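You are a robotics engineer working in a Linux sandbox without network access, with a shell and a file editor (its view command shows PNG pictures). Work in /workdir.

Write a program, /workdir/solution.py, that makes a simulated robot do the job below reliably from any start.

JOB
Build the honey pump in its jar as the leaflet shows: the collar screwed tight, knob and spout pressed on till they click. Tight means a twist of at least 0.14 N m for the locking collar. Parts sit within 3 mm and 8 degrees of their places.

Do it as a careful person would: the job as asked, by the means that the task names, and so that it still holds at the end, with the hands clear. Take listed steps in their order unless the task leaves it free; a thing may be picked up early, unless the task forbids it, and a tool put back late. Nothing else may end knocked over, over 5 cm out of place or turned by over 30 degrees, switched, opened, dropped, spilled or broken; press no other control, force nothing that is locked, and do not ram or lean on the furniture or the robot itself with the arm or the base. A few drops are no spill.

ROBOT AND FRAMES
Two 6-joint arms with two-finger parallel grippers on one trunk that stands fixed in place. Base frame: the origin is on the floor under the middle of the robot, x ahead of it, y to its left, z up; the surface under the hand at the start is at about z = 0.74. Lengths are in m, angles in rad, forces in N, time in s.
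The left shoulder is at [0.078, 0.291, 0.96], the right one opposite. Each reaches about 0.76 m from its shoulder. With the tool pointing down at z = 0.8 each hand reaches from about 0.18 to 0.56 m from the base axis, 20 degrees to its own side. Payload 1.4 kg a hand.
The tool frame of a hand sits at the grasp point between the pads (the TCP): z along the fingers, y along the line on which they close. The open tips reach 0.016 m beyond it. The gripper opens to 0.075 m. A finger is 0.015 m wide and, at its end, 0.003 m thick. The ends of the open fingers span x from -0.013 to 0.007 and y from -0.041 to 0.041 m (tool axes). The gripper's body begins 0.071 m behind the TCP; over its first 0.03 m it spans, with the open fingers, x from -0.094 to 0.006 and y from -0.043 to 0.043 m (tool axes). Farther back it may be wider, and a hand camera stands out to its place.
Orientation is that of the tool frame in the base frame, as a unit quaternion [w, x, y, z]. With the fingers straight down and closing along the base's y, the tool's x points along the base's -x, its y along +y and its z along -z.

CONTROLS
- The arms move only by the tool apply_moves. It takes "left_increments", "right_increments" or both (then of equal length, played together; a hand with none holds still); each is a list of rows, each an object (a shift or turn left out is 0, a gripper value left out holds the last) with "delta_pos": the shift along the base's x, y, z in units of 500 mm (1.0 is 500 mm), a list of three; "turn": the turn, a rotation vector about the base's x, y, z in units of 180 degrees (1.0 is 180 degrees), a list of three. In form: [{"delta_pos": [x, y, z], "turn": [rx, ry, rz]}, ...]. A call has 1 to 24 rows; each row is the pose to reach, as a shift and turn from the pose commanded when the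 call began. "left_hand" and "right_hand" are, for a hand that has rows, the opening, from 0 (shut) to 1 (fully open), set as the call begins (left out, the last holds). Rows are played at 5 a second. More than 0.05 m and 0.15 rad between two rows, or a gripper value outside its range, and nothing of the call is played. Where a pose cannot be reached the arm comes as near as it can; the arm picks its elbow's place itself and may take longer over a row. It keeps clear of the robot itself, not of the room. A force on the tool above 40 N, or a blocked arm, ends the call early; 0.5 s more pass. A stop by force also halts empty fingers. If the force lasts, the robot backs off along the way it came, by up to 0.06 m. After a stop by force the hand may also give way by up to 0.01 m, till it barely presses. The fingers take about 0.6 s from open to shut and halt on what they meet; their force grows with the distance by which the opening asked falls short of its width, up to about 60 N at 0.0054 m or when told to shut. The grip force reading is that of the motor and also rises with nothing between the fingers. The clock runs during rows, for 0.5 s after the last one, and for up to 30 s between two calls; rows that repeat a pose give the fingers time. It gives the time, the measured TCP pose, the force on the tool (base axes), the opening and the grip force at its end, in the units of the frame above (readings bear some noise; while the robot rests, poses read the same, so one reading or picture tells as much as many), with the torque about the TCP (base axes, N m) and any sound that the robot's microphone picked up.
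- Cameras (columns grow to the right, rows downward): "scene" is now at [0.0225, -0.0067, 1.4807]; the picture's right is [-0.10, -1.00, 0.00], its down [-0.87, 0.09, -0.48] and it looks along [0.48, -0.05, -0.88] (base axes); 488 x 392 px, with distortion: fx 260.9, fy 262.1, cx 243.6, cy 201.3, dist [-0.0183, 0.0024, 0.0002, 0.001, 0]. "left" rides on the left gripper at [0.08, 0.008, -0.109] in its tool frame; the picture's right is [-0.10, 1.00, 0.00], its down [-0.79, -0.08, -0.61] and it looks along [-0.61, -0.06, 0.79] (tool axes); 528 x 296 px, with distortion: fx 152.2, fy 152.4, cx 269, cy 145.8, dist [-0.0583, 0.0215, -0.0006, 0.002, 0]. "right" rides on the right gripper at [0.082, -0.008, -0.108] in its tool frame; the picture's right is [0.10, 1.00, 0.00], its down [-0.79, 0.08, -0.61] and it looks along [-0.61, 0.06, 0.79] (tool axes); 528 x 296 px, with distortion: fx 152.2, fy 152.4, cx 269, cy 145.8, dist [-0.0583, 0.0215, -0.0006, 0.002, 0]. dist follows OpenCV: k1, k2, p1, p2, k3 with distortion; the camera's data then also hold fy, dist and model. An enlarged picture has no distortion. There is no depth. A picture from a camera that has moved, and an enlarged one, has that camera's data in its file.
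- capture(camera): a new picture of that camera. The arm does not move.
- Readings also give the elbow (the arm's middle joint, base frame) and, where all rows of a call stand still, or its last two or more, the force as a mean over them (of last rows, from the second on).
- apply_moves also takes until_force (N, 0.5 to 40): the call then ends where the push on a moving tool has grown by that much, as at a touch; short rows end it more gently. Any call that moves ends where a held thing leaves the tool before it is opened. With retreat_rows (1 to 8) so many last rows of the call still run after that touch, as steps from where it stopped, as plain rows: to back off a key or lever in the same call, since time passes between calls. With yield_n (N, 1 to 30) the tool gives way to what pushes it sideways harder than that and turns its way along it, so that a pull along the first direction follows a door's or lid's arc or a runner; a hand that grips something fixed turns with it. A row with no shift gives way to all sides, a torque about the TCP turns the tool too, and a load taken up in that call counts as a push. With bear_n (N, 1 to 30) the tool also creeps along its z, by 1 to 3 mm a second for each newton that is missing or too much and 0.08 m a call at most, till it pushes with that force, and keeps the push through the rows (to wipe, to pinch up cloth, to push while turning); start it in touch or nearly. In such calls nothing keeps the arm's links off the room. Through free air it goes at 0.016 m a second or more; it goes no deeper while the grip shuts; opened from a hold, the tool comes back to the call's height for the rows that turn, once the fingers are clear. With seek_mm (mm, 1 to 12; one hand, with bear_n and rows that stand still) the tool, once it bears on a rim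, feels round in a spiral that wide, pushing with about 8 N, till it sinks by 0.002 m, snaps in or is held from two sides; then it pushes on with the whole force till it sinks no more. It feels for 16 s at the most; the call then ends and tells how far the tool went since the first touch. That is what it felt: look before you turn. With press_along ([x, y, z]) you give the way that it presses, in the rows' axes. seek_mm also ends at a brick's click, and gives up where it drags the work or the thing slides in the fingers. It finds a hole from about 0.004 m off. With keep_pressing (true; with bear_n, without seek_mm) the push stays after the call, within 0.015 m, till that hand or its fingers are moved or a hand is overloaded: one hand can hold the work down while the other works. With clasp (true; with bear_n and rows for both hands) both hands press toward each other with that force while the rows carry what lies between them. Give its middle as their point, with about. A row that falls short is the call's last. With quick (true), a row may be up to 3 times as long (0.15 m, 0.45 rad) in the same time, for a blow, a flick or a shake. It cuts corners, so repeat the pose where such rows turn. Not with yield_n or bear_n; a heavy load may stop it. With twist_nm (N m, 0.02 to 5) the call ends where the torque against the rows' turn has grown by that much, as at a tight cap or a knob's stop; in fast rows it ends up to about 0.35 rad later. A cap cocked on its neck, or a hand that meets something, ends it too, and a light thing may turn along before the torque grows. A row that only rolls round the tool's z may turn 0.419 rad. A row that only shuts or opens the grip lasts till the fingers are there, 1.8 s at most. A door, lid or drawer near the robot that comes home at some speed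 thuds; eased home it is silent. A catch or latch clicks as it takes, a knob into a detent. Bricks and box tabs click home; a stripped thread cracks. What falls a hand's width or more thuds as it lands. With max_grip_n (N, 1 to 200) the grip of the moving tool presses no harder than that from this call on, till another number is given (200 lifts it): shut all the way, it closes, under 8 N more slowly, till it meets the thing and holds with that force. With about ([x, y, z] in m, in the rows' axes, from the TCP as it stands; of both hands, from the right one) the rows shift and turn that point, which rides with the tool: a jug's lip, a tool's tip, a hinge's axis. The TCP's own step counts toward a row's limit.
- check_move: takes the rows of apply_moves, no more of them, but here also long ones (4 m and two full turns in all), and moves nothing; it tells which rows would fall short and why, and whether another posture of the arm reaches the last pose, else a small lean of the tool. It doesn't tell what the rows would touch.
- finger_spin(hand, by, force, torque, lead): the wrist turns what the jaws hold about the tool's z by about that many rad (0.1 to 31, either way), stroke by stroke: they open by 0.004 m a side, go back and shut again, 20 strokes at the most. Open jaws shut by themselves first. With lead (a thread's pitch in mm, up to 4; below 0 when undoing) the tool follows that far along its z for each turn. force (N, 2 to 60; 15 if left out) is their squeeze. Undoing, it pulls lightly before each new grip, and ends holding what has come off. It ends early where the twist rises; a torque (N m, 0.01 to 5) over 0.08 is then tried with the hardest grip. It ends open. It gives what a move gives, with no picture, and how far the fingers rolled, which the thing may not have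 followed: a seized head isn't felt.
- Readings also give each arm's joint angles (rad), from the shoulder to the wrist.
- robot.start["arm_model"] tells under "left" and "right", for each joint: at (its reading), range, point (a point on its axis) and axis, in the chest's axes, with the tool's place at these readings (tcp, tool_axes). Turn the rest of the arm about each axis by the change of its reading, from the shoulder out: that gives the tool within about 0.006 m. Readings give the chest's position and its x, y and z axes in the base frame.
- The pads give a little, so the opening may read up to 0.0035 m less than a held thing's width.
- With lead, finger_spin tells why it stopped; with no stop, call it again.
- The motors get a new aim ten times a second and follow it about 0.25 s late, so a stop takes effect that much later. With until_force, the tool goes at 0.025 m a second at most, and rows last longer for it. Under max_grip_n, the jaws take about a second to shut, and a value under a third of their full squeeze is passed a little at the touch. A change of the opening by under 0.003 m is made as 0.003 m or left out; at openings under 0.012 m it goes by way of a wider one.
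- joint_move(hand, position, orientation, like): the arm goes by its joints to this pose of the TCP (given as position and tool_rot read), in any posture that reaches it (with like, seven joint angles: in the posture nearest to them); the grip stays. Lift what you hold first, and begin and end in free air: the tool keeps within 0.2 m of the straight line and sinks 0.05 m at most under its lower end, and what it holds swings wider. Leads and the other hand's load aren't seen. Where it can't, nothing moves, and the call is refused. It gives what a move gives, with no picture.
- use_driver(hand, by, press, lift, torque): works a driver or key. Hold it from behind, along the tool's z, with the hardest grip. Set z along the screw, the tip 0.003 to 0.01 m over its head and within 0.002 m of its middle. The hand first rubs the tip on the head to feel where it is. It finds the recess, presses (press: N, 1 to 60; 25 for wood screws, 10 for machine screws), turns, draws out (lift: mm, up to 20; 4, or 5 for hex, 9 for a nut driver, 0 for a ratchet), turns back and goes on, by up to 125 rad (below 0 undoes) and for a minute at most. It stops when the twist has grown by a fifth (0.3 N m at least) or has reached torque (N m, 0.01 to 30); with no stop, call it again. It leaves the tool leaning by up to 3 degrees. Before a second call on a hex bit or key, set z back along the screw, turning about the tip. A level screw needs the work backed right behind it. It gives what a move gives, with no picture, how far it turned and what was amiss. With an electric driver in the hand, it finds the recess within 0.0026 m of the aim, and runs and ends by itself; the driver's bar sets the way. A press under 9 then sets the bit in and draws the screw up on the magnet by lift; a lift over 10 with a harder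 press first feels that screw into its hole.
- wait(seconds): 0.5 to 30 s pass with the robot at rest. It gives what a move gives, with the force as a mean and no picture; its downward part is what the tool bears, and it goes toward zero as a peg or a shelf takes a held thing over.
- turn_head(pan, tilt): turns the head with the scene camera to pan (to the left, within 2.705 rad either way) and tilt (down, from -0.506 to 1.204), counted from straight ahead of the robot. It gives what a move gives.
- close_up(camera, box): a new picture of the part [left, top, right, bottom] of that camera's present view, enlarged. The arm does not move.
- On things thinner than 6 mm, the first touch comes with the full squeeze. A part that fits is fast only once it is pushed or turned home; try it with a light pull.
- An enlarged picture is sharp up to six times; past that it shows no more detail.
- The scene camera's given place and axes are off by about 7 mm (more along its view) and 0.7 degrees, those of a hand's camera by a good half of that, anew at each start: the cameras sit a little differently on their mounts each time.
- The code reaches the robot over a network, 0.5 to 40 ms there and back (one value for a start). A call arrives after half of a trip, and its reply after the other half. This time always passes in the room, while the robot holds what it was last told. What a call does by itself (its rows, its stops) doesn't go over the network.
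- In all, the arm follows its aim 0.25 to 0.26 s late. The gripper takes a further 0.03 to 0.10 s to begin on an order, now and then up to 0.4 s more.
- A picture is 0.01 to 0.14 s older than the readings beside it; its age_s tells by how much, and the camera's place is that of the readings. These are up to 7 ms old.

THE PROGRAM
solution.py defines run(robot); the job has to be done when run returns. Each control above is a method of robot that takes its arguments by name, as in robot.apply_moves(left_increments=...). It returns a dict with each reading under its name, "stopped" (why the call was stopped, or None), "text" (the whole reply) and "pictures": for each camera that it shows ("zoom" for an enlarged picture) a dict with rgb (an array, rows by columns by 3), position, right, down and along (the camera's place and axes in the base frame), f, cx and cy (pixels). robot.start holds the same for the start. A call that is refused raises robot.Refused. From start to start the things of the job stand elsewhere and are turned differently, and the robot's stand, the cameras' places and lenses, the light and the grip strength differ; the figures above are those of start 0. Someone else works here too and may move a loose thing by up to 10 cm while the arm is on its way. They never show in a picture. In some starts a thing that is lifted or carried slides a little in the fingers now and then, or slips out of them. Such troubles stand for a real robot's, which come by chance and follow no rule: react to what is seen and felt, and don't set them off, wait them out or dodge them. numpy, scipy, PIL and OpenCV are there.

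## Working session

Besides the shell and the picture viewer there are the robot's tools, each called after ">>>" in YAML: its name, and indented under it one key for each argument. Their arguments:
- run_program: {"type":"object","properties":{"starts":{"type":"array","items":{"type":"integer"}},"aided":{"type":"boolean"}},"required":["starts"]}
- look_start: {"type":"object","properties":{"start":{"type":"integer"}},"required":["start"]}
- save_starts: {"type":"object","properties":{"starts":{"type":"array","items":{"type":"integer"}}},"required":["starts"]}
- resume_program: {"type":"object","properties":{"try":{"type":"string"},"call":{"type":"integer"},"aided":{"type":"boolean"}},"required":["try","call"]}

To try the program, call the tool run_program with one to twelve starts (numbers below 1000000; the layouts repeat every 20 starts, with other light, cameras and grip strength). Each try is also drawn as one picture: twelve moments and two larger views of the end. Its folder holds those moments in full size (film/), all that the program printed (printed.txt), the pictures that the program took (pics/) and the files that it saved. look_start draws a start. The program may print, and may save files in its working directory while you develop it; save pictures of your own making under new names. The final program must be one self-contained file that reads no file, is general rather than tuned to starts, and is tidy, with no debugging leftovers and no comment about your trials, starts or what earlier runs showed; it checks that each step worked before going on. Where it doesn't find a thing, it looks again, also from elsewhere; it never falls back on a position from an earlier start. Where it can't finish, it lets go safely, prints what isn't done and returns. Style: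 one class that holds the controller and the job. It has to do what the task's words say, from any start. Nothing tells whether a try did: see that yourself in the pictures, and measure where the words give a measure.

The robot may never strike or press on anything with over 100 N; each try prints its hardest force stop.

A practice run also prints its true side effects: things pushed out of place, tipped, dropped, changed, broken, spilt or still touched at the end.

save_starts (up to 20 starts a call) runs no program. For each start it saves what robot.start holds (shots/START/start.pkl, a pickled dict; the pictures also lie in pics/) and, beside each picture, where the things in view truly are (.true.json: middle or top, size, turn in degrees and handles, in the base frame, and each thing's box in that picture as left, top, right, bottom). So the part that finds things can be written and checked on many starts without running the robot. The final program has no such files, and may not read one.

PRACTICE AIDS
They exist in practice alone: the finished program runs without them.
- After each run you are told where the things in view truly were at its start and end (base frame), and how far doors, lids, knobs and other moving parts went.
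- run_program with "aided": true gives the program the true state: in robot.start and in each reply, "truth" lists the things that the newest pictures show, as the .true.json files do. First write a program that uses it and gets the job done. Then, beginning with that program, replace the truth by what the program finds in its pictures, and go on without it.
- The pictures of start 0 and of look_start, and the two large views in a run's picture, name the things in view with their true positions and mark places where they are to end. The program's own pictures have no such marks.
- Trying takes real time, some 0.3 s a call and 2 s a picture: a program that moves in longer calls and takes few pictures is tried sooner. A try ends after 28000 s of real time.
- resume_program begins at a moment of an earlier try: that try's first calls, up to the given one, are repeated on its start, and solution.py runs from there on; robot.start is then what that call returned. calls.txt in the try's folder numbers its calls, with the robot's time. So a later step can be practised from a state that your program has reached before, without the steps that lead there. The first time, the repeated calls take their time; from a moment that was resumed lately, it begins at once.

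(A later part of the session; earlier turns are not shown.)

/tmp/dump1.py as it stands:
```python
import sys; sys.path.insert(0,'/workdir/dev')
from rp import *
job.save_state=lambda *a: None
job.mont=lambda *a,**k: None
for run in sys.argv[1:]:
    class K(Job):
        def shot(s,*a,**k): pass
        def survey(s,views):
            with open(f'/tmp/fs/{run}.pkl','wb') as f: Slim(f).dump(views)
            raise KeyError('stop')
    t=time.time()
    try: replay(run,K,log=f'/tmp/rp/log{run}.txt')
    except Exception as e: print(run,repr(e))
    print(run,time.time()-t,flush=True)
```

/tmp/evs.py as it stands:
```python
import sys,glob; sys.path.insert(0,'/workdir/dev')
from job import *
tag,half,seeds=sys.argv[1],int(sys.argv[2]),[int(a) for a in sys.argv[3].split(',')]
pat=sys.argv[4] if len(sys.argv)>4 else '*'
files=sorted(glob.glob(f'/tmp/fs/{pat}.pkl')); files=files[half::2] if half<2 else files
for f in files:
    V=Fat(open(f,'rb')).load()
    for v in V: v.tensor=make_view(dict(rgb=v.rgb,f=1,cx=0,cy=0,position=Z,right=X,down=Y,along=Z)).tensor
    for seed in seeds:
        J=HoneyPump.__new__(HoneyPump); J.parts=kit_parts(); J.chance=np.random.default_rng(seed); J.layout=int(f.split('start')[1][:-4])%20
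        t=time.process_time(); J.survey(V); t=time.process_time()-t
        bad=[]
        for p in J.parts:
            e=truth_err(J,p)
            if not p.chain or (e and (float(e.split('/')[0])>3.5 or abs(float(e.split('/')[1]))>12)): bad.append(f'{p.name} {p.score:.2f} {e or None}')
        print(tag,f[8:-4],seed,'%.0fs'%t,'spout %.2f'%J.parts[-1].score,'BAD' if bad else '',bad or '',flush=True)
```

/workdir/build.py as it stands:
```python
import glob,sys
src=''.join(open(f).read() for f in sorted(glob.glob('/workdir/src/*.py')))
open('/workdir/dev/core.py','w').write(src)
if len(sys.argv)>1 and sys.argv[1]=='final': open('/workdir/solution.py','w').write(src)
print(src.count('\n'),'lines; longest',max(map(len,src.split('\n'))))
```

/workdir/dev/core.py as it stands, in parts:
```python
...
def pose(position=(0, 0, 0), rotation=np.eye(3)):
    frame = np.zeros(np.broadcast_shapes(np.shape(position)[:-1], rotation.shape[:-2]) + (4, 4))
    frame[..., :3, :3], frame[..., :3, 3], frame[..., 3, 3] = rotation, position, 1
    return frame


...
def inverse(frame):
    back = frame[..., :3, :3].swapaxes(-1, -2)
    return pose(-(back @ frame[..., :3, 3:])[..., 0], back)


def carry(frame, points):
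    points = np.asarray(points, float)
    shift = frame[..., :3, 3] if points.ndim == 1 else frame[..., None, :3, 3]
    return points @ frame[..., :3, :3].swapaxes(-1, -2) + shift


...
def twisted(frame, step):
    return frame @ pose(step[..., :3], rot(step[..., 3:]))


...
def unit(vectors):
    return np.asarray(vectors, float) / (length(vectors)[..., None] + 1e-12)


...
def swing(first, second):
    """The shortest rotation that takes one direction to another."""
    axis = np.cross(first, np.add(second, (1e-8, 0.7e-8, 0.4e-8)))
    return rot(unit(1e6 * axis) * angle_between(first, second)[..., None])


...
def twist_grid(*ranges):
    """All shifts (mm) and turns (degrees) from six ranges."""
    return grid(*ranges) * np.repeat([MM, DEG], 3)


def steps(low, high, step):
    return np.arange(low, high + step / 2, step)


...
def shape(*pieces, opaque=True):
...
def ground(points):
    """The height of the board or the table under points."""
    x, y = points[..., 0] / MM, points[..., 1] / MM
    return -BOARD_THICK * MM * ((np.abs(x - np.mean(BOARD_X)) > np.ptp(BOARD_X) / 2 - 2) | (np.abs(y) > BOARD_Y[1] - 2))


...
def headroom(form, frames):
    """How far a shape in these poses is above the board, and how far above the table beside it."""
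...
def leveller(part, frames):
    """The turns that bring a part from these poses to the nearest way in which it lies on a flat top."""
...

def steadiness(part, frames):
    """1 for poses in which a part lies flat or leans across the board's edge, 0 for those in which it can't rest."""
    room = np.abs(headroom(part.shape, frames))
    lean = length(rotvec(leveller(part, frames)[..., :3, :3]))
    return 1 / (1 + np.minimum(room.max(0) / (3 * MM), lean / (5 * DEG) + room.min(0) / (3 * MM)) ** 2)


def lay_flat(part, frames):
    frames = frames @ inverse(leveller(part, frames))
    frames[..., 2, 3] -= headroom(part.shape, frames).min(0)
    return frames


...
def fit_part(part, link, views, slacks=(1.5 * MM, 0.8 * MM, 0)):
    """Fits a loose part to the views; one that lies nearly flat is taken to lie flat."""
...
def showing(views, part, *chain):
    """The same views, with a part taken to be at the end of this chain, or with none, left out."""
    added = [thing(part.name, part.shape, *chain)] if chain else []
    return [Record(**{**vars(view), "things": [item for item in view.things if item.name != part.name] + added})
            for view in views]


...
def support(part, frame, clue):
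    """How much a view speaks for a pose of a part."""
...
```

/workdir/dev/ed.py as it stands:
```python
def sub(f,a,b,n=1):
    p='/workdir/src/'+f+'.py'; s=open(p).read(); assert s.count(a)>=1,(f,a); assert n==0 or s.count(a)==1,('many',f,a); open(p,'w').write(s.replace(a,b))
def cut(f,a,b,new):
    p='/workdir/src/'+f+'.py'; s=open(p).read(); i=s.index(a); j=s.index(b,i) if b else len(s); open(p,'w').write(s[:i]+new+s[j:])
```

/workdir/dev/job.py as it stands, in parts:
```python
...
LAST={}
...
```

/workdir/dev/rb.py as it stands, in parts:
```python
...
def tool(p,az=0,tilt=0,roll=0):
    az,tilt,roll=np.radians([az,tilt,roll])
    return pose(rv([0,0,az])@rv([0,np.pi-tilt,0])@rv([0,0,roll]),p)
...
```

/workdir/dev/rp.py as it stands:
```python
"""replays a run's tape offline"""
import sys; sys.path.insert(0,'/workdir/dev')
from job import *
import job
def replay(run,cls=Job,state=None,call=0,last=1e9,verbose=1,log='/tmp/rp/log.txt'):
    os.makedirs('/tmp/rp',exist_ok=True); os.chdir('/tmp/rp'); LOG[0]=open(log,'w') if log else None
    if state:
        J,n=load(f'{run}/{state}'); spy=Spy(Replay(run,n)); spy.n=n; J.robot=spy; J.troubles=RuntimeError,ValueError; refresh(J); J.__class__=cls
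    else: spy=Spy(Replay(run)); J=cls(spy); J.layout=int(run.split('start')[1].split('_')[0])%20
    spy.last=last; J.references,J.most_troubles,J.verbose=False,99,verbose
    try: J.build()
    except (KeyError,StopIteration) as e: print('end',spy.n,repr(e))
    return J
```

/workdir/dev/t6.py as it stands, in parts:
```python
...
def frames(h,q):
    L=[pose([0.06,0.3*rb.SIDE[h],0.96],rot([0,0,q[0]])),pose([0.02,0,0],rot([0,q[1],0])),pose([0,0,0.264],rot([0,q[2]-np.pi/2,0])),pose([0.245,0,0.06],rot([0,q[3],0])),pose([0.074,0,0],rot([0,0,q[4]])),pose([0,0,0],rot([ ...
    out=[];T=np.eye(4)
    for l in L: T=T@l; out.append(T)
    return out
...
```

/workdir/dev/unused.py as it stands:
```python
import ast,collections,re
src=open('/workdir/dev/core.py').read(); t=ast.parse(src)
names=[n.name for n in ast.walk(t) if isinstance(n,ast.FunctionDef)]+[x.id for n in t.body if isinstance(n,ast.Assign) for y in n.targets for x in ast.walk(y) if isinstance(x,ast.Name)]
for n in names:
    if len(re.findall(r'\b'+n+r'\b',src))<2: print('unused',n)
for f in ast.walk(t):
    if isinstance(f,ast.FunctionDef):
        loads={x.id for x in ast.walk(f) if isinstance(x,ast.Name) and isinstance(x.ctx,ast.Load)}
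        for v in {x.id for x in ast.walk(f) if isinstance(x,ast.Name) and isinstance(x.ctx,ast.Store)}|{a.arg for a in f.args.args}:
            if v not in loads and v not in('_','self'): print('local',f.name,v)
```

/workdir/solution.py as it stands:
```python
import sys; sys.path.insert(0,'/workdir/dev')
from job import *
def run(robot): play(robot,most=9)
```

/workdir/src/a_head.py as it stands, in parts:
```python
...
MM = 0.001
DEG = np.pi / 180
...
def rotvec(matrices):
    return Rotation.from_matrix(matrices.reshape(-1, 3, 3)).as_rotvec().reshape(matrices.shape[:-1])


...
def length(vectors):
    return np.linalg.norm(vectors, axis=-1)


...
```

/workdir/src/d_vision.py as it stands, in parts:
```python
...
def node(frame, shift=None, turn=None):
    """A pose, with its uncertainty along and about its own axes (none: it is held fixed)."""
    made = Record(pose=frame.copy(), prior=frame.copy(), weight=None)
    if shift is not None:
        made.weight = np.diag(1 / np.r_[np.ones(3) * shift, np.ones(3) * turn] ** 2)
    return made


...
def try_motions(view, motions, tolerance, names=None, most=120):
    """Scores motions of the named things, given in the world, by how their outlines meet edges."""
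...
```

```bash
cd /workdir; export OMP_NUM_THREADS=1 OPENBLAS_NUM_THREADS=1; grep -n "def try_motions" -A22 src/d_vision.py; grep -n "SQUAT" src/*.py; grep "survey\|confirm knob" runs/072_start411/log.txt | head -4 | cut -c1-250; cat > /tmp/kn.py <<'E'
import sys; sys.path.insert(0,'/workdir/dev')
from rp import *
job.save_state=lambda *a: None
run=sys.argv[1]
class K(Job):
    def shot(s,*a,**k): pass
    def confirm(s,arm,part,afresh=False):
        if afresh and part.name=='knob':
            o=core.best_fit
            def bf(part,frames,found):
                for f in frames:
                    sc,l=o(Record(**{**vars(part)}),[f],found) if 0 else (0,None)
                    link=node(f,3*MM,5*DEG); fit_part(part,link,showing([c.view for c in found],part,link))
                    print((carry(f,part.shape.middle)/MM).round(),f[:3,2].round(2),'->',link.pose[:3,2].round(2),'st %.2f'%steadiness(part,link.pose),np.round([support(part,link.pose,c) for c in found],2))
                r=o(part,frames,found); print('best',r[0],r[1].pose[:3,2].round(2))
                m=carry(r[1].pose,part.shape.middle); f=pose(m,swing(Z,unit([-.46,0,.89])))@pose(-part.shape.middle)
                link=node(f,3*MM,5*DEG); fit_part(part,link,showing([c.view for c in found],part,link))
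                print('true',link.pose[:3,2].round(2),'st %.2f'%steadiness(part,link.pose),np.round([support(part,link.pose,c) for c in found],2))
                return r
            core.best_fit=bf
            try: return super().confirm(arm,part,afresh)
            finally: core.best_fit=o
        return super().confirm(arm,part,afresh)
    def measure(s,arm,around,radius,helpers=(),hosts=()):
        was=arm.part.chain[1].pose
        super().measure(arm,around,radius,helpers,hosts)
        V=LAST['fit'][0][0]; zooms=V[1::2]+V[-1:]; held=arm.part.chain[1]; now=held.pose; held.pose=was
        out=[]; m=pose(carry(was,arm.part.shape.middle))
        for pv in range(-90,91,10):
            slips=twist_grid(steps(-9,9,1.5),[0],steps(-9,9,1.5),[0],[pv],[0]); slips=m@twisted(np.eye(4),slips)@inverse(m)
            motions=arm.tool.pose@slips@inverse(arm.tool.pose)
            out.append(sum(try_motions(v,motions,max(1.0,.7*MM*v.size[1]/2/radius),[arm.part.name]) for v in zooms).max())
        held.pose=now; print(s.robot.n,len(zooms),np.round(out,2))
        if helpers: raise KeyError('stop')
replay(run,K,'ring')
E
python3 /tmp/kn.py 072_start411; python3 /tmp/kn.py 072_start413
```

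```text
233:def try_motions(view, motions, tolerance, names=None, most=120):
234-    """Scores motions of the named things, given in the world, by how their outlines meet edges."""
235-    found = [outline(view, item, view.things) for item in view.things
236-             if len(item.shape.edges) and (not names or item.name in names)]
237-    found = [[column[thinned(len(column), most)] for column in columns] for columns in found]
238-    points, _, normals = map(np.concatenate, zip(*found))
239-    closeness = 1 / (1 + (edge_distances(view) / tolerance) ** 2)
240-    return np.concatenate([look_up(closeness, project(view, carry(batch, points)), normals).sum(1) / (len(points) + 1)
241-                           for batch in batches(inverse(placed(view.chain)) @ motions, 500)])
242-
243-
244-def clearance(frames, balls, things, enough=30 * MM):
245-    """For each frame: the least gap between the beads that it carries and the things, or some gap well below zero."""
246-    stack, middle = frames.reshape(-1, 4, 4), (balls[:, :3].min(0) + balls[:, :3].max(0)) / 2
247-    middles, reach = carry(stack, middle), (length(balls[:, :3] - middle) + balls[:, 3]).max()
248-    gaps = np.full(len(stack), enough)
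249-    for item in things:
250-        back, radii = inverse(placed(item.chain)), balls[:, 3] + item.margin
251-        beyond = box_distance(item.shape, carry(back, middles)) - reach - item.margin
252-        near = np.flatnonzero((beyond < gaps) & (gaps > -10 * MM))
253-        points = carry(back @ stack[near], balls[:, :3])
254-        rows, columns = np.nonzero(box_distance(item.shape, points) - radii < gaps[near, None])
255-        points, rows, radii = points[rows, columns], near[rows], radii[columns]
src/f_grips.py:16:SQUAT = "collar", "ring", "knob"
src/j_plan.py:155:        steady = part.name in SQUAT and abs(frame[2, 2]) > 0.95
[37] survey 8 body 0.48 0.8/0 | firs 0.17 True | seco 0.38 True | spri 0.59 0.9/0 | plun 0.78 0.6/0 | lid 0.97 0.5/0 | coll 0.58 2.0/1 | ring 1.89 0.5/0 | knob 1.42 3.4/0 | spou 0.42 2.3/0
[594] confirm knob right 0.57 agree 0.44 3.0/-2 [ 0.   0.4 -0.4  2.1 -3.5 45.6]
[599] confirm knob right 0.50 agree 0.44 3.3/1 [-0.1 -0.4 -0.3 -2.9  1.7  0.1]
[727] survey 8 knob 1.97 56.2/-29 | spou 0.32 2.2/0
[-182.    2.    4.] [0.38 0.31 0.87] -> [0.32 0.32 0.89] st 0.92 [0.58 0.58 0.   0.   0.53 0.   0.46 0.   0.56]
[-185.    2.    5.] [-0.45  0.07  0.89] -> [-0.42  0.09  0.9 ] st 0.52 [0.62 0.67 0.   0.   0.67 0.   0.54 0.   0.67]
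[-185.    2.    5.] [-0.47  0.08  0.88] -> [-0.42  0.08  0.9 ] st 0.58 [0.62 0.68 0.   0.   0.69 0.   0.58 0.   0.71]
[-182.    2.    5.] [0.36 0.24 0.9 ] -> [0.31 0.31 0.9 ] st 0.96 [0.59 0.58 0.   0.   0.65 0.   0.5  0.   0.57]
[-179.    2.    5.] [0.83 0.16 0.54] -> [0.71 0.25 0.66] st 0.10 [0.3  0.34 0.   0.   0.65 0.   0.44 0.   0.65]
[-182.    2.    4.] [0.37 0.18 0.91] -> [0.3  0.29 0.91] st 0.06 [0.6  0.66 0.   0.   0.72 0.   0.54 0.   0.52]
[-186.    1.    6.] [-0.49 -0.22  0.85] -> [-0.42  0.06  0.9 ] st 0.66 [0.56 0.58 0.   0.   0.65 0.   0.56 0.   0.7 ]
best 1.9585788866708618 [0.31 0.31 0.9 ]
true [-0.42  0.09  0.9 ] st 0.60 [0.58 0.62 0.   0.   0.73 0.   0.58 0.   0.67]
609 2 [1.16 1.21 1.18 1.18 1.22 1.45 1.39 1.35 1.35 1.39 1.3  1.29 1.19 1.16 1.2  1.22 1.25 1.21 1.21]
622 3 [0.98 0.9  1.01 1.25 1.35 1.5  1.61 1.67 1.72 1.74 1.57 1.51 1.25 1.14 1.09 1.01 1.02 1.01 1.06]
end 622 KeyError('stop')
end 744 KeyError('tape has apply_moves, not joint_move')
```

```bash
cd /workdir; export OMP_NUM_THREADS=1 OPENBLAS_NUM_THREADS=1; cat > /tmp/ed4.py <<'E'
import sys; sys.path.insert(0,'/workdir/dev')
from ed import sub, cut
cut('d_wfind','''def steadiness(part, frames):''','''def lay_flat''','''def steadiness(part, frames):
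    """1 for poses in which a part lies flat or leans down off the board's edge, 0 for those in which it can't rest."""
    room, leans = np.abs(headroom(part.shape, frames)), rotvec(leveller(part, frames)[..., :3, :3])
    downhill = np.cross(unit((frames[..., :3, :3] @ leans[..., None])[..., 0]), 50 * MM * Z)
    middles = carry(frames, part.shape.middle)
    backward = part.round & (ground(middles + downhill) > ground(middles - downhill))
    misfit = np.minimum(room.max(0) / (3 * MM) + 3 * backward, length(leans) / (5 * DEG) + room.min(0) / (3 * MM))
    return 1 / (1 + misfit ** 2)


''')
E
python3 /tmp/ed4.py; python3 build.py; grep -n "^def unit" -A3 src/a_head.py; python3 /tmp/kn.py 072_start411 2>&1 | head -12
(python3 /tmp/dump1.py 072_start411 072_start413 072_start401 072_start418 072_start419 072_start402 > /tmp/d1.txt 2>&1 & python3 /tmp/dump1.py 071_start302 071_start308 071_start316 071_start314 072_start404 072_start417 > /tmp/d2.txt 2>&1; wait)
(python3 /tmp/evs.py new 0 1 > /tmp/e0.txt 2>&1 & python3 /tmp/evs.py new 1 1 > /tmp/e1.txt 2>&1; wait); cat /tmp/e0.txt /tmp/e1.txt | sort | grep "BAD\|411\|Err"
```

```text
2240 lines; longest 120
75:def unit(vectors):
76-    return np.asarray(vectors, float) / (length(vectors)[..., None] + 1e-12)
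77-
78-
[-182.    2.    4.] [0.38 0.31 0.87] -> [0.32 0.32 0.89] st 0.08 [0.58 0.58 0.   0.   0.53 0.   0.46 0.   0.56]
[-185.    1.    5.] [-0.43  0.01  0.9 ] -> [-0.42  0.09  0.9 ] st 0.54 [0.48 0.57 0.   0.   0.71 0.   0.56 0.   0.7 ]
[-185.    2.    5.] [-0.45 -0.05  0.89] -> [-0.42  0.08  0.9 ] st 0.58 [0.51 0.51 0.   0.   0.66 0.   0.57 0.   0.71]
[-186.    1.    6.] [-0.5  -0.2   0.84] -> [-0.42  0.07  0.91] st 0.67 [0.48 0.51 0.   0.   0.66 0.   0.53 0.   0.69]
[-185.    2.    6.] [-0.52  0.2   0.83] -> [-0.42  0.1   0.9 ] st 0.49 [0.5  0.52 0.   0.   0.69 0.   0.59 0.   0.68]
[-186.    3.    7.] [-0.42  0.26  0.87] -> [-0.41  0.13  0.9 ] st 0.43 [0.36 0.38 0.   0.   0.68 0.   0.55 0.   0.72]
[-185.    2.    4.] [-0.61  0.12  0.79] -> [-0.43  0.1   0.9 ] st 0.51 [0.58 0.55 0.   0.   0.68 0.   0.58 0.   0.73]
best 1.790421924095518 [-0.42  0.09  0.9 ]
true [-0.42  0.08  0.9 ] st 0.61 [0.58 0.62 0.   0.   0.73 0.   0.58 0.   0.66]
end 596 KeyError('tape has wait, not apply_moves')
new 067_start3034 1 21s spout 0.35 BAD ['knob 0.45 5.3/-101']
new 068_start1002 1 22s spout 0.71 BAD ['spring 0.39 3.7/-0']
new 068_start1003 1 20s spout 0.35 BAD ['knob 0.55 7.2/1']
new 068_start154 1 20s spout 0.35 BAD ['collar 0.42 4.7/0', 'knob 0.46 7.7/-178']
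new 071_start302 1 21s spout 0.67 BAD ['spring 0.38 4.6/-0']
new 071_start314 1 20s spout 0.34 BAD ['knob 0.59 7.8/-90', 'spout 0.34 5.6/0']
new 072_start402 1 21s spout 0.70 BAD ['spring 0.29 4.6/-0']
new 072_start411 1 20s spout 0.40  
```

```bash
cd /workdir; ls; ls src old; cat build.py
```

```text
__pycache__
build.py
dev
kin0.py
lg
mont.py
old
pics
runs
shots
solution.py
src
start0
sv.py
tab.py
old:
final_a.py
final_b.py
src0
src_067
src_068
src_070
src_071

src:
a_head.py
b_shapes.py
c_parts.py
d_vision.py
d_wfind.py
e_arm.py
f_grips.py
g_control.py
h_look.py
i_survey.py
j_plan.py
k_handle.py
l_job.py
import glob,sys
src=''.join(open(f).read() for f in sorted(glob.glob('/workdir/src/*.py')))
open('/workdir/dev/core.py','w').write(src)
if len(sys.argv)>1 and sys.argv[1]=='final': open('/workdir/solution.py','w').write(src)
print(src.count('\n'),'lines; longest',max(map(len,src.split('\n'))))
```

```bash
cd /workdir; export OMP_NUM_THREADS=1 OPENBLAS_NUM_THREADS=1; python3 build.py; wc -l dev/core.py; cat dev/dummy.py | head -60; cat dev/wrapper.py
```

```text
2240 lines; longest 120
2240 dev/core.py
"""kinematic dummy: planning and routing without a simulator"""
import sys; sys.path.insert(0,'/workdir/dev')
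from job import *
import job
class Fake:
    Refused=KeyError; n=0; now=0
class Dummy(Job):
    def __init__(s,layout):
        f=Fake(); f.start=pickle.load(open(f'/workdir/shots/{layout}/start.pkl','rb')); s.layout=layout
        super().__init__(f); s.most_troubles=1; s.references=False; s.verbose=0; s.rows=0; s.target=None
        s.real=pickle.load(open(f'/workdir/dev/poses{layout}.pkl','rb')); s.strokes=0
    def find_kit(s):
        T=truth_of(s.layout); o=np.array(T['jar']['centre'])*(1,1,0)+(0,0,.754); s.set_kit(pose(o))
        s.leaflet=[thing('leaflet',LEAFLET_ROOM,node(pickle.load(open('/workdir/dev/leaflets.pkl','rb'))[s.layout]))]
        for a in s.arms:
            a.mount.pose=a.mount.prior; s.jump(a,a.rests[0])
        s.scene.chain=(node(inverse(pose(o))@told_camera(s.scene.lens)),)
    def jump(s,arm,q): arm.aim=arm.wanted=arm.angles=q; s.renew(arm)
    def trim(s,*a): pass
    def send(s,arm,aims,**o):
        s.rows+=len(aims); s.robot.n+=1+len(aims)//24; s.robot.now+=len(aims)*.2+.5
        if len(aims): arm.aim=aims[-1]
        arm.angles=arm.wanted
        if arm.name+'_hand' in o: arm.width=max(o[arm.name+'_hand']*FULL_OPENING,s.target or 0)
        s.renew(arm); return True
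    def grasp(s,arm,width,*a): s.target=width; HoneyPump.grasp(s,arm,width,*a); s.target=None
    def survey(s,views):
        for p in s.parts:
            if not p.done and not p.chain: p.chain=(node(s.real[p.name]),)
        return []
    def scene_views(s): return []
    def look(s,*a): return [None,None]
    def confirm(s,arm,part,afresh=False): return True
    def measure(s,*a,**k): return []
    def watch(s,part,frame,hands): part.chain=(node(frame),); P('   watch',part.name,[h.name for h in hands]); return True
    def peer(s,part):
        gate=part.seat.gates[0]; mouth=carry(placed(gate.host.chain),gate.point)
        h=s.view_closely(mouth,(0.17,0.2,0.24),lambda sights:-40*sights[:,2,2],squints=steps(-40,40,20)*DEG)
        P('   peer',[(a.name,(placed(a.chain)[:3,3]-mouth).round(3)) for a in h]); return bool(h)
    def press(s,arm):
        q=arm.wanted; f=links(q); arm.push=31; aim=q+yielding(arm,q)
        P('   press lever %.0f aim leeway %.2f rows %d'%(length((f[6]-f[3])[:2,3])/MM,leeway(aim),len(row_aims(q,aim,.8))),q.round(2),aim.round(2)); arm.push=0; s.clicked=True
    def glide(s,*a,**k): return HoneyPump.glide(s,*a,**k)
    def turn_collar(s,arm,stroke,*a,**k):
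        HoneyPump.turn_collar(s,arm,stroke,*a,**k); s.strokes+=len(stroke)*5
        if s.strokes>1080: P('   strokes of',len(stroke),arm.name); return .6
        return 0.
    def follow_kit(s): pass
    def drag(s,part,limit):
        r=super().drag(part,limit)
        if r: s.real[part.name]=part.guesses[1]
        return r
    def drive(s,arm,route,*a,**k):
        lw=leeway(np.array(route)).min()
        if lw<0: P('   LEEWAY %.2f'%lw,[f.name for f in traceback.extract_stack()[-6:-1]])
        return super().drive(arm,route,*a,**k)
job.save_state=lambda *a: None
if __name__=='__main__':
    for L in map(int,sys.argv[1:]):
        LOG[0]=open(f'/tmp/dummy{L}.txt','w'); t=time.time(); J=Dummy(L)
import sys; sys.path.insert(0,'/workdir/dev')
from job import *
def run(robot): play(robot,most=9)
```

```bash
cd /workdir; export OMP_NUM_THREADS=1 OPENBLAS_NUM_THREADS=1; cd dev; (timeout 500 python3 dummy.py 0 > /tmp/d0.txt 2>&1 &) ; timeout 500 python3 dummy.py 2 2>&1 | tail -5; sleep 5; tail -5 /tmp/d0.txt; python3 unused.py
```

```text
The pump is built.
2 real 61 sim 650 mem 199
The pump is built.
0 real 35 sim 576 mem 212
unused __init__
```

```bash
cd /workdir; cat src/a_head.py src/b_shapes.py src/c_parts.py
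```

```text
"""Builds the honey pump in its jar, step by step as the leaflet shows.

All places are held in the kit's frame: its origin is on the board under the middle of the jar,
x points away from the robot and z up. Cameras and parts are placed in it by fitting the outlines
of their models to the edges in the pictures.
"""
import contextlib
import itertools
import re
from types import SimpleNamespace as Record

import cv2
import numpy as np
from scipy.sparse.csgraph import dijkstra
from scipy.spatial import ConvexHull, KDTree
from scipy.spatial.transform import Rotation

MM = 0.001
DEG = np.pi / 180
X, Y, Z = np.eye(3)
REACH = np.repeat([1, 0.04], 3)


# ---------------------------------------------------------------- rigid motions
# These take single vectors and poses (4 x 4) as well as stacks of them.

def rot(vectors):
    vectors = np.array(vectors, float)
    return Rotation.from_rotvec(vectors.reshape(-1, 3)).as_matrix().reshape(vectors.shape + (3,))


def rotvec(matrices):
    return Rotation.from_matrix(matrices.reshape(-1, 3, 3)).as_rotvec().reshape(matrices.shape[:-1])


def pose(position=(0, 0, 0), rotation=np.eye(3)):
    frame = np.zeros(np.broadcast_shapes(np.shape(position)[:-1], rotation.shape[:-2]) + (4, 4))
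    frame[..., :3, :3], frame[..., :3, 3], frame[..., 3, 3] = rotation, position, 1
    return frame


def spin(axis, angles):
    return pose(rotation=rot(np.multiply.outer(angles, axis)))


def inverse(frame):
    back = frame[..., :3, :3].swapaxes(-1, -2)
    return pose(-(back @ frame[..., :3, 3:])[..., 0], back)


def carry(frame, points):
    points = np.asarray(points, float)
    shift = frame[..., :3, 3] if points.ndim == 1 else frame[..., None, :3, 3]
    return points @ frame[..., :3, :3].swapaxes(-1, -2) + shift


def twist(first, second):
    """The shift and turn from one pose to another, in the axes of the first."""
    step = inverse(first) @ second
    return np.concatenate([step[..., :3, 3], rotvec(step[..., :3, :3])], -1)


def twisted(frame, step):
    return frame @ pose(step[..., :3], rot(step[..., 3:]))


def between(first, second, share):
    return twisted(first, share * twist(first, second))


def length(vectors):
    return np.linalg.norm(vectors, axis=-1)


def unit(vectors):
    return np.asarray(vectors, float) / (length(vectors)[..., None] + 1e-12)


def angle_between(first, second):
    return np.arccos(np.clip((unit(first) * unit(second)).sum(-1), -1, 1))


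def swing(first, second):
    """The shortest rotation that takes one direction to another."""
    axis = np.cross(first, np.add(second, (1e-8, 0.7e-8, 0.4e-8)))
    return rot(unit(1e6 * axis) * angle_between(first, second)[..., None])


def grid(*ranges):
    return np.array(list(itertools.product(*ranges)), float)


def twist_grid(*ranges):
    """All shifts (mm) and turns (degrees) from six ranges."""
    return grid(*ranges) * np.repeat([MM, DEG], 3)


def steps(low, high, step):
    return np.arange(low, high + step / 2, step)


def batches(stack, size):
    return np.array_split(stack, 1 + len(stack) // size)


def thinned(count, most):
    return np.unique(np.linspace(0, count - 1, min(count, most)).astype(int))


# ---------------------------------------------------------------- shapes
# A shape has edges, for finding it in pictures, and convex solids, for what it hides
# and touches. An edge sample is a point, a tangent and the radius that rounds it.
# The makers below take millimetres.

def edge(points, radius=0.0, step=2.0):
    points = np.asarray(points, float)
    run = np.r_[0, np.cumsum(length(np.diff(points, axis=0)))]
    marks = np.linspace(0, run[-1], 2 * max(2, round(run[-1] / step)) + 1)
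    places = np.transpose([np.interp(marks, run, column) for column in points.T])
    middles = places[1::2] * MM
    return np.c_[middles, unit(np.diff(places[::2], axis=0)), np.full(len(middles), radius * MM)]


def hoop(radius, height, centre=(0, 0), count=72):
    turn = np.linspace(0, 2 * np.pi, count + 1)
    return np.c_[centre[0] + radius * np.cos(turn), centre[1] + radius * np.sin(turn),
                 np.full(count + 1, height)]


def circle(radius, height, centre=(0, 0), rounding=0.0):
    return edge(hoop(radius, height, centre), rounding, min(radius / 4, 2.0))


def oblong(half_x, half_y, radius, height):
    signs = (1, 1), (-1, 1), (-1, -1), (1, -1)
    arcs = [hoop(radius, height, np.multiply(sign, (half_x - radius, half_y - radius)), 16)[4 * k:4 * k + 5]
            for k, sign in enumerate(signs)]
    return np.vstack(arcs + [arcs[0][:1]])


def faces(points):
    planes = ConvexHull(np.asarray(points, float) * MM).equations
    return planes[np.unique(planes.round(5) + 0.0, axis=0, return_index=True)[1]]


def bounded(corners, **more):
    middle = (corners.min(0) + corners.max(0)) / 2
    return Record(corners=corners, middle=middle, half=corners.max(0) - middle, reach=length(corners - middle).max(),
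                  **more)


def solid(points, *holes):
    return bounded(np.asarray(points, float) * MM, planes=faces(points), holes=[faces(hole) for hole in holes])


def drum(profile, centre=(0, 0)):
    return np.vstack([hoop(radius, height, centre, 16)[1:] for radius, height in profile])


def shape(*pieces, opaque=True):
    edges = [piece for piece in pieces if isinstance(piece, np.ndarray)]
    solids = [piece for piece in pieces if hasattr(piece, "planes")]
    for piece in pieces:
        if hasattr(piece, "solids"):
            edges.append(piece.edges)
            solids += piece.solids
    return bounded(np.vstack([piece.corners for piece in solids]), edges=np.vstack(edges + [np.zeros((0, 7))]),
                   solids=solids, opaque=opaque)


def cylinder(radius, low, high, centre=(0, 0), bore=0.0, rims=(0, 1)):
    """An upright cylinder or tube; rims tells which of its two ends show as circles."""
    mouths = [circle(bore, (low, high)[end], centre) for end in rims if bore]
    holes = [drum([(bore, low - 1), (bore, high + 1)], centre)] if bore else []
    return shape(edge([(*centre, low), (*centre, high)], radius), *mouths,
                 *[circle(radius, (low, high)[end], centre) for end in rims],
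                 solid(drum([(radius, low), (radius, high)], centre), *holes))


def box(xs, ys, zs, step=3.0, holes=(), foot=True):
    corners = grid(xs, ys, zs)
    pairs = [(a, b) for a, b in itertools.combinations(corners, 2)
             if np.sum(a != b) == 1 and (foot or max(a[2], b[2]) > zs[0])]
    return shape(*[edge(pair, 0, step) for pair in pairs], solid(corners, *holes))


def pipe(path, radius):
    path = np.asarray(path, float)
    rods = [a + drum([(radius, 0), (radius, length(b - a))]) @ swing(Z, b - a).T for a, b in zip(path, path[1:])]
    return shape(edge(path, radius), *map(solid, rods))


def sphere(radius):
    profile = [(radius * np.cos(turn), radius * np.sin(turn)) for turn in np.linspace(-1.4, 1.4, 6)]
    return shape(*[edge(np.roll(hoop(0.01, 0), k, 1), radius, 0.005) for k in range(3)], solid(drum(profile)))


def beads(points, radius):
    """Small balls (middle and radius) that stand for a moving thing when its way is checked."""
    return np.c_[points, np.full(len(points), radius)] * MM


# ---------------------------------------------------------------- the kit

BARREL, OUTLET = (0, 20), (0, -26)
BOARD_X, BOARD_Y, BOARD_THICK, TABLE_HEIGHT = (-170, 110), (-270, 270), 14, 0.74
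TEES = (-125, 115), (-125, 205)
JAR_TOP, LID_THICK = 90, 3.6
COLLAR_WIDTH, COLLAR_HOME = 42.3 * MM, 95 * MM

BOARD = box(BOARD_X, BOARD_Y, (-BOARD_THICK, 0), 6, foot=False)
STANDS = shape(
    cylinder(16.7, 0, 13.8, (-50, 205), 12.4), cylinder(6.7, 0, 13.7, (-50, 125)),
    cylinder(13.8, 0, 16.4, (-80, -216), 8.9), box((-134.5, -123), (-223.8, -208.2), (0, 46.8), foot=False),
    *[cylinder(7.3, 0, 7, tee, rims=(0,)) for tee in TEES],
    *[box(xs, ys, (0, 16.3), foot=False) for xs in ((-56, -24), (24, 56)) for ys in ((-82, -76), (76, 82))],
    *[solid(grid(xs, ys, (0, 16))) for xs in ((-56, -49), (49, 56)) for ys in ((-76, -51), (51, 76))])
JAR = shape(
    edge(oblong(46, 72.7, 5, JAR_TOP + 0.2), 0, 3), edge(oblong(48, 75, 6, JAR_TOP - 0.3), 0, 3),
    edge([(-48, y, z) for y, z in ((50, 35.2), (50, 68.4), (-50, 68.4), (-50, 35.2), (50, 35.2))], 0, 3),
    *[edge([(x, y, 18), (x, y, 88)], 6, 3) for x, y in grid((-42, 42), (-69, 69))],
    solid(np.vstack([oblong(48, 75, 6, z) for z in (0, JAR_TOP)]), np.vstack([oblong(46, 73, 4, z) for z in (4, 99)])))
TABLE = shape(solid(grid((-235, 450), (-900, 330), (-60, -BOARD_THICK))))
LANDMARKS = "board", "stands", "jar"
# Room that the hands leave alone, for what stands beside the board.
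KEEP_OUT = shape(solid(np.vstack([oblong(100, 90, 60, -14), oblong(85, 75, 60, 70), oblong(50, 40, 39, 130)])
                       + (-15, -420, 0)),
                 solid(grid((-200, 150), (-900, -530), (-14, 50))))
# The leaflet leans behind the board: its outline and print, the room that it takes, and all room that it may take.
LEAFLET = shape(*[box((0, 0.1), ys, zs, 8) for ys, zs in (((-211, 211), (0, 307)), ((-192, -114), (32, 81)))],
                *[edge([(0, y, 10), (0, y, 277)], 0, 8) for y in (-102, 0, 102)],
                *[edge([(0, -203, z), (0, 203, z)], 0, 8) for z in (97, 186)])
LEAFLET_ROOM, LEAFLET_RANGE = (
    shape(solid([(x, y, z) for x, z in ((-ahead, -20), (-ahead, 315), (140, 70)) for y in (-half, half)]))
    for ahead, half in ((4, 216), (35, 280)))


def body_shape():
    return shape(box((-19, 19), (-41, 41), (0, 7.6)), cylinder(15.8, 7.6, 82, BARREL, 11.9, ()),
                 cylinder(19.2, 82, 85.6, BARREL, 11.9), cylinder(15.8, 85.6, 112, BARREL, 11.9, (1,)),
                 circle(15.8, 7.6, BARREL), cylinder(12.25, 7.6, 103.7, OUTLET, 9.1))


def lid_shape():
    holes = (16.9, BARREL), (13.35, OUTLET)
    return shape(box((-48, 48), (-75, 75), (0, LID_THICK), 3, [drum([(r, -1), (r, 5)], at) for r, at in holes]),
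                 *[circle(r, z, at) for r, at in holes for z in (0, LID_THICK)],
                 box((33.5, 43), (-24.4, 24.4), (LID_THICK, 28)))


def spring_shape():
    turns = np.linspace(0, 9.5, 300)
    wire = np.c_[10.05 * np.cos(2 * np.pi * turns), 10.05 * np.sin(2 * np.pi * turns),
                 np.interp(turns, (1.05, 8.45), (1.1, 54.1))]
    return shape(edge(wire, 0.9, 4), solid(drum([(11, 0), (11, 55)])), opaque=False)


def knob_shape():
    dome = [(11.2 + 7.7 * np.cos(turn), 15.2 + 7.7 * np.sin(turn)) for turn in np.linspace(0, 1.57, 4)]
    return shape(edge([(0, 0, 0), (0, 0, 15.2)], 18.9), circle(18.9, 0), circle(5, 0),
                 circle(11.2, 15.2, rounding=7.7), solid(drum([(18.9, 0)] + dome), drum([(5, -1), (5, 12)])))


def spout_shape():
    bend = [(-11.6 * (1 - np.cos(turn)), 0, 24.1 + 11.6 * np.sin(turn)) for turn in np.linspace(0, np.pi / 2, 4)]
    path = np.array([(0, 0, 13.4), *bend, (-65.8, 0, 35.7), (-78.5, 0, 18.3)])
    mouth = hoop(5.3, 0) @ swing(Z, path[-1] - path[-2]).T + path[-1]
    return shape(cylinder(8.35, -14.5, 0, rims=()), circle(7.1, -16), cylinder(12.5, 0, 13.4),
                 pipe(path, 5.3), edge(mouth, 0, 1.5))


SHAPES = {
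    "body": body_shape(),
    "ball": sphere(8),
    "spring": spring_shape(),
    "plunger": shape(cylinder(11.25, 0, 13), cylinder(4.85, 13, 83.4, rims=(1,)), circle(3.7, 85),
                     solid(drum([(4.85, 83.4), (3.7, 85)]))),
    "lid": lid_shape(),
    "collar": shape(cylinder(21.15, 0, 23, bore=16.5, rims=(0,)), cylinder(21.15, 23, 26, bore=5.6, rims=(1,))),
    "ring": cylinder(11.8, 0, 11, bore=5.5),
    "knob": knob_shape(),
    "spout": spout_shape(),
}
```

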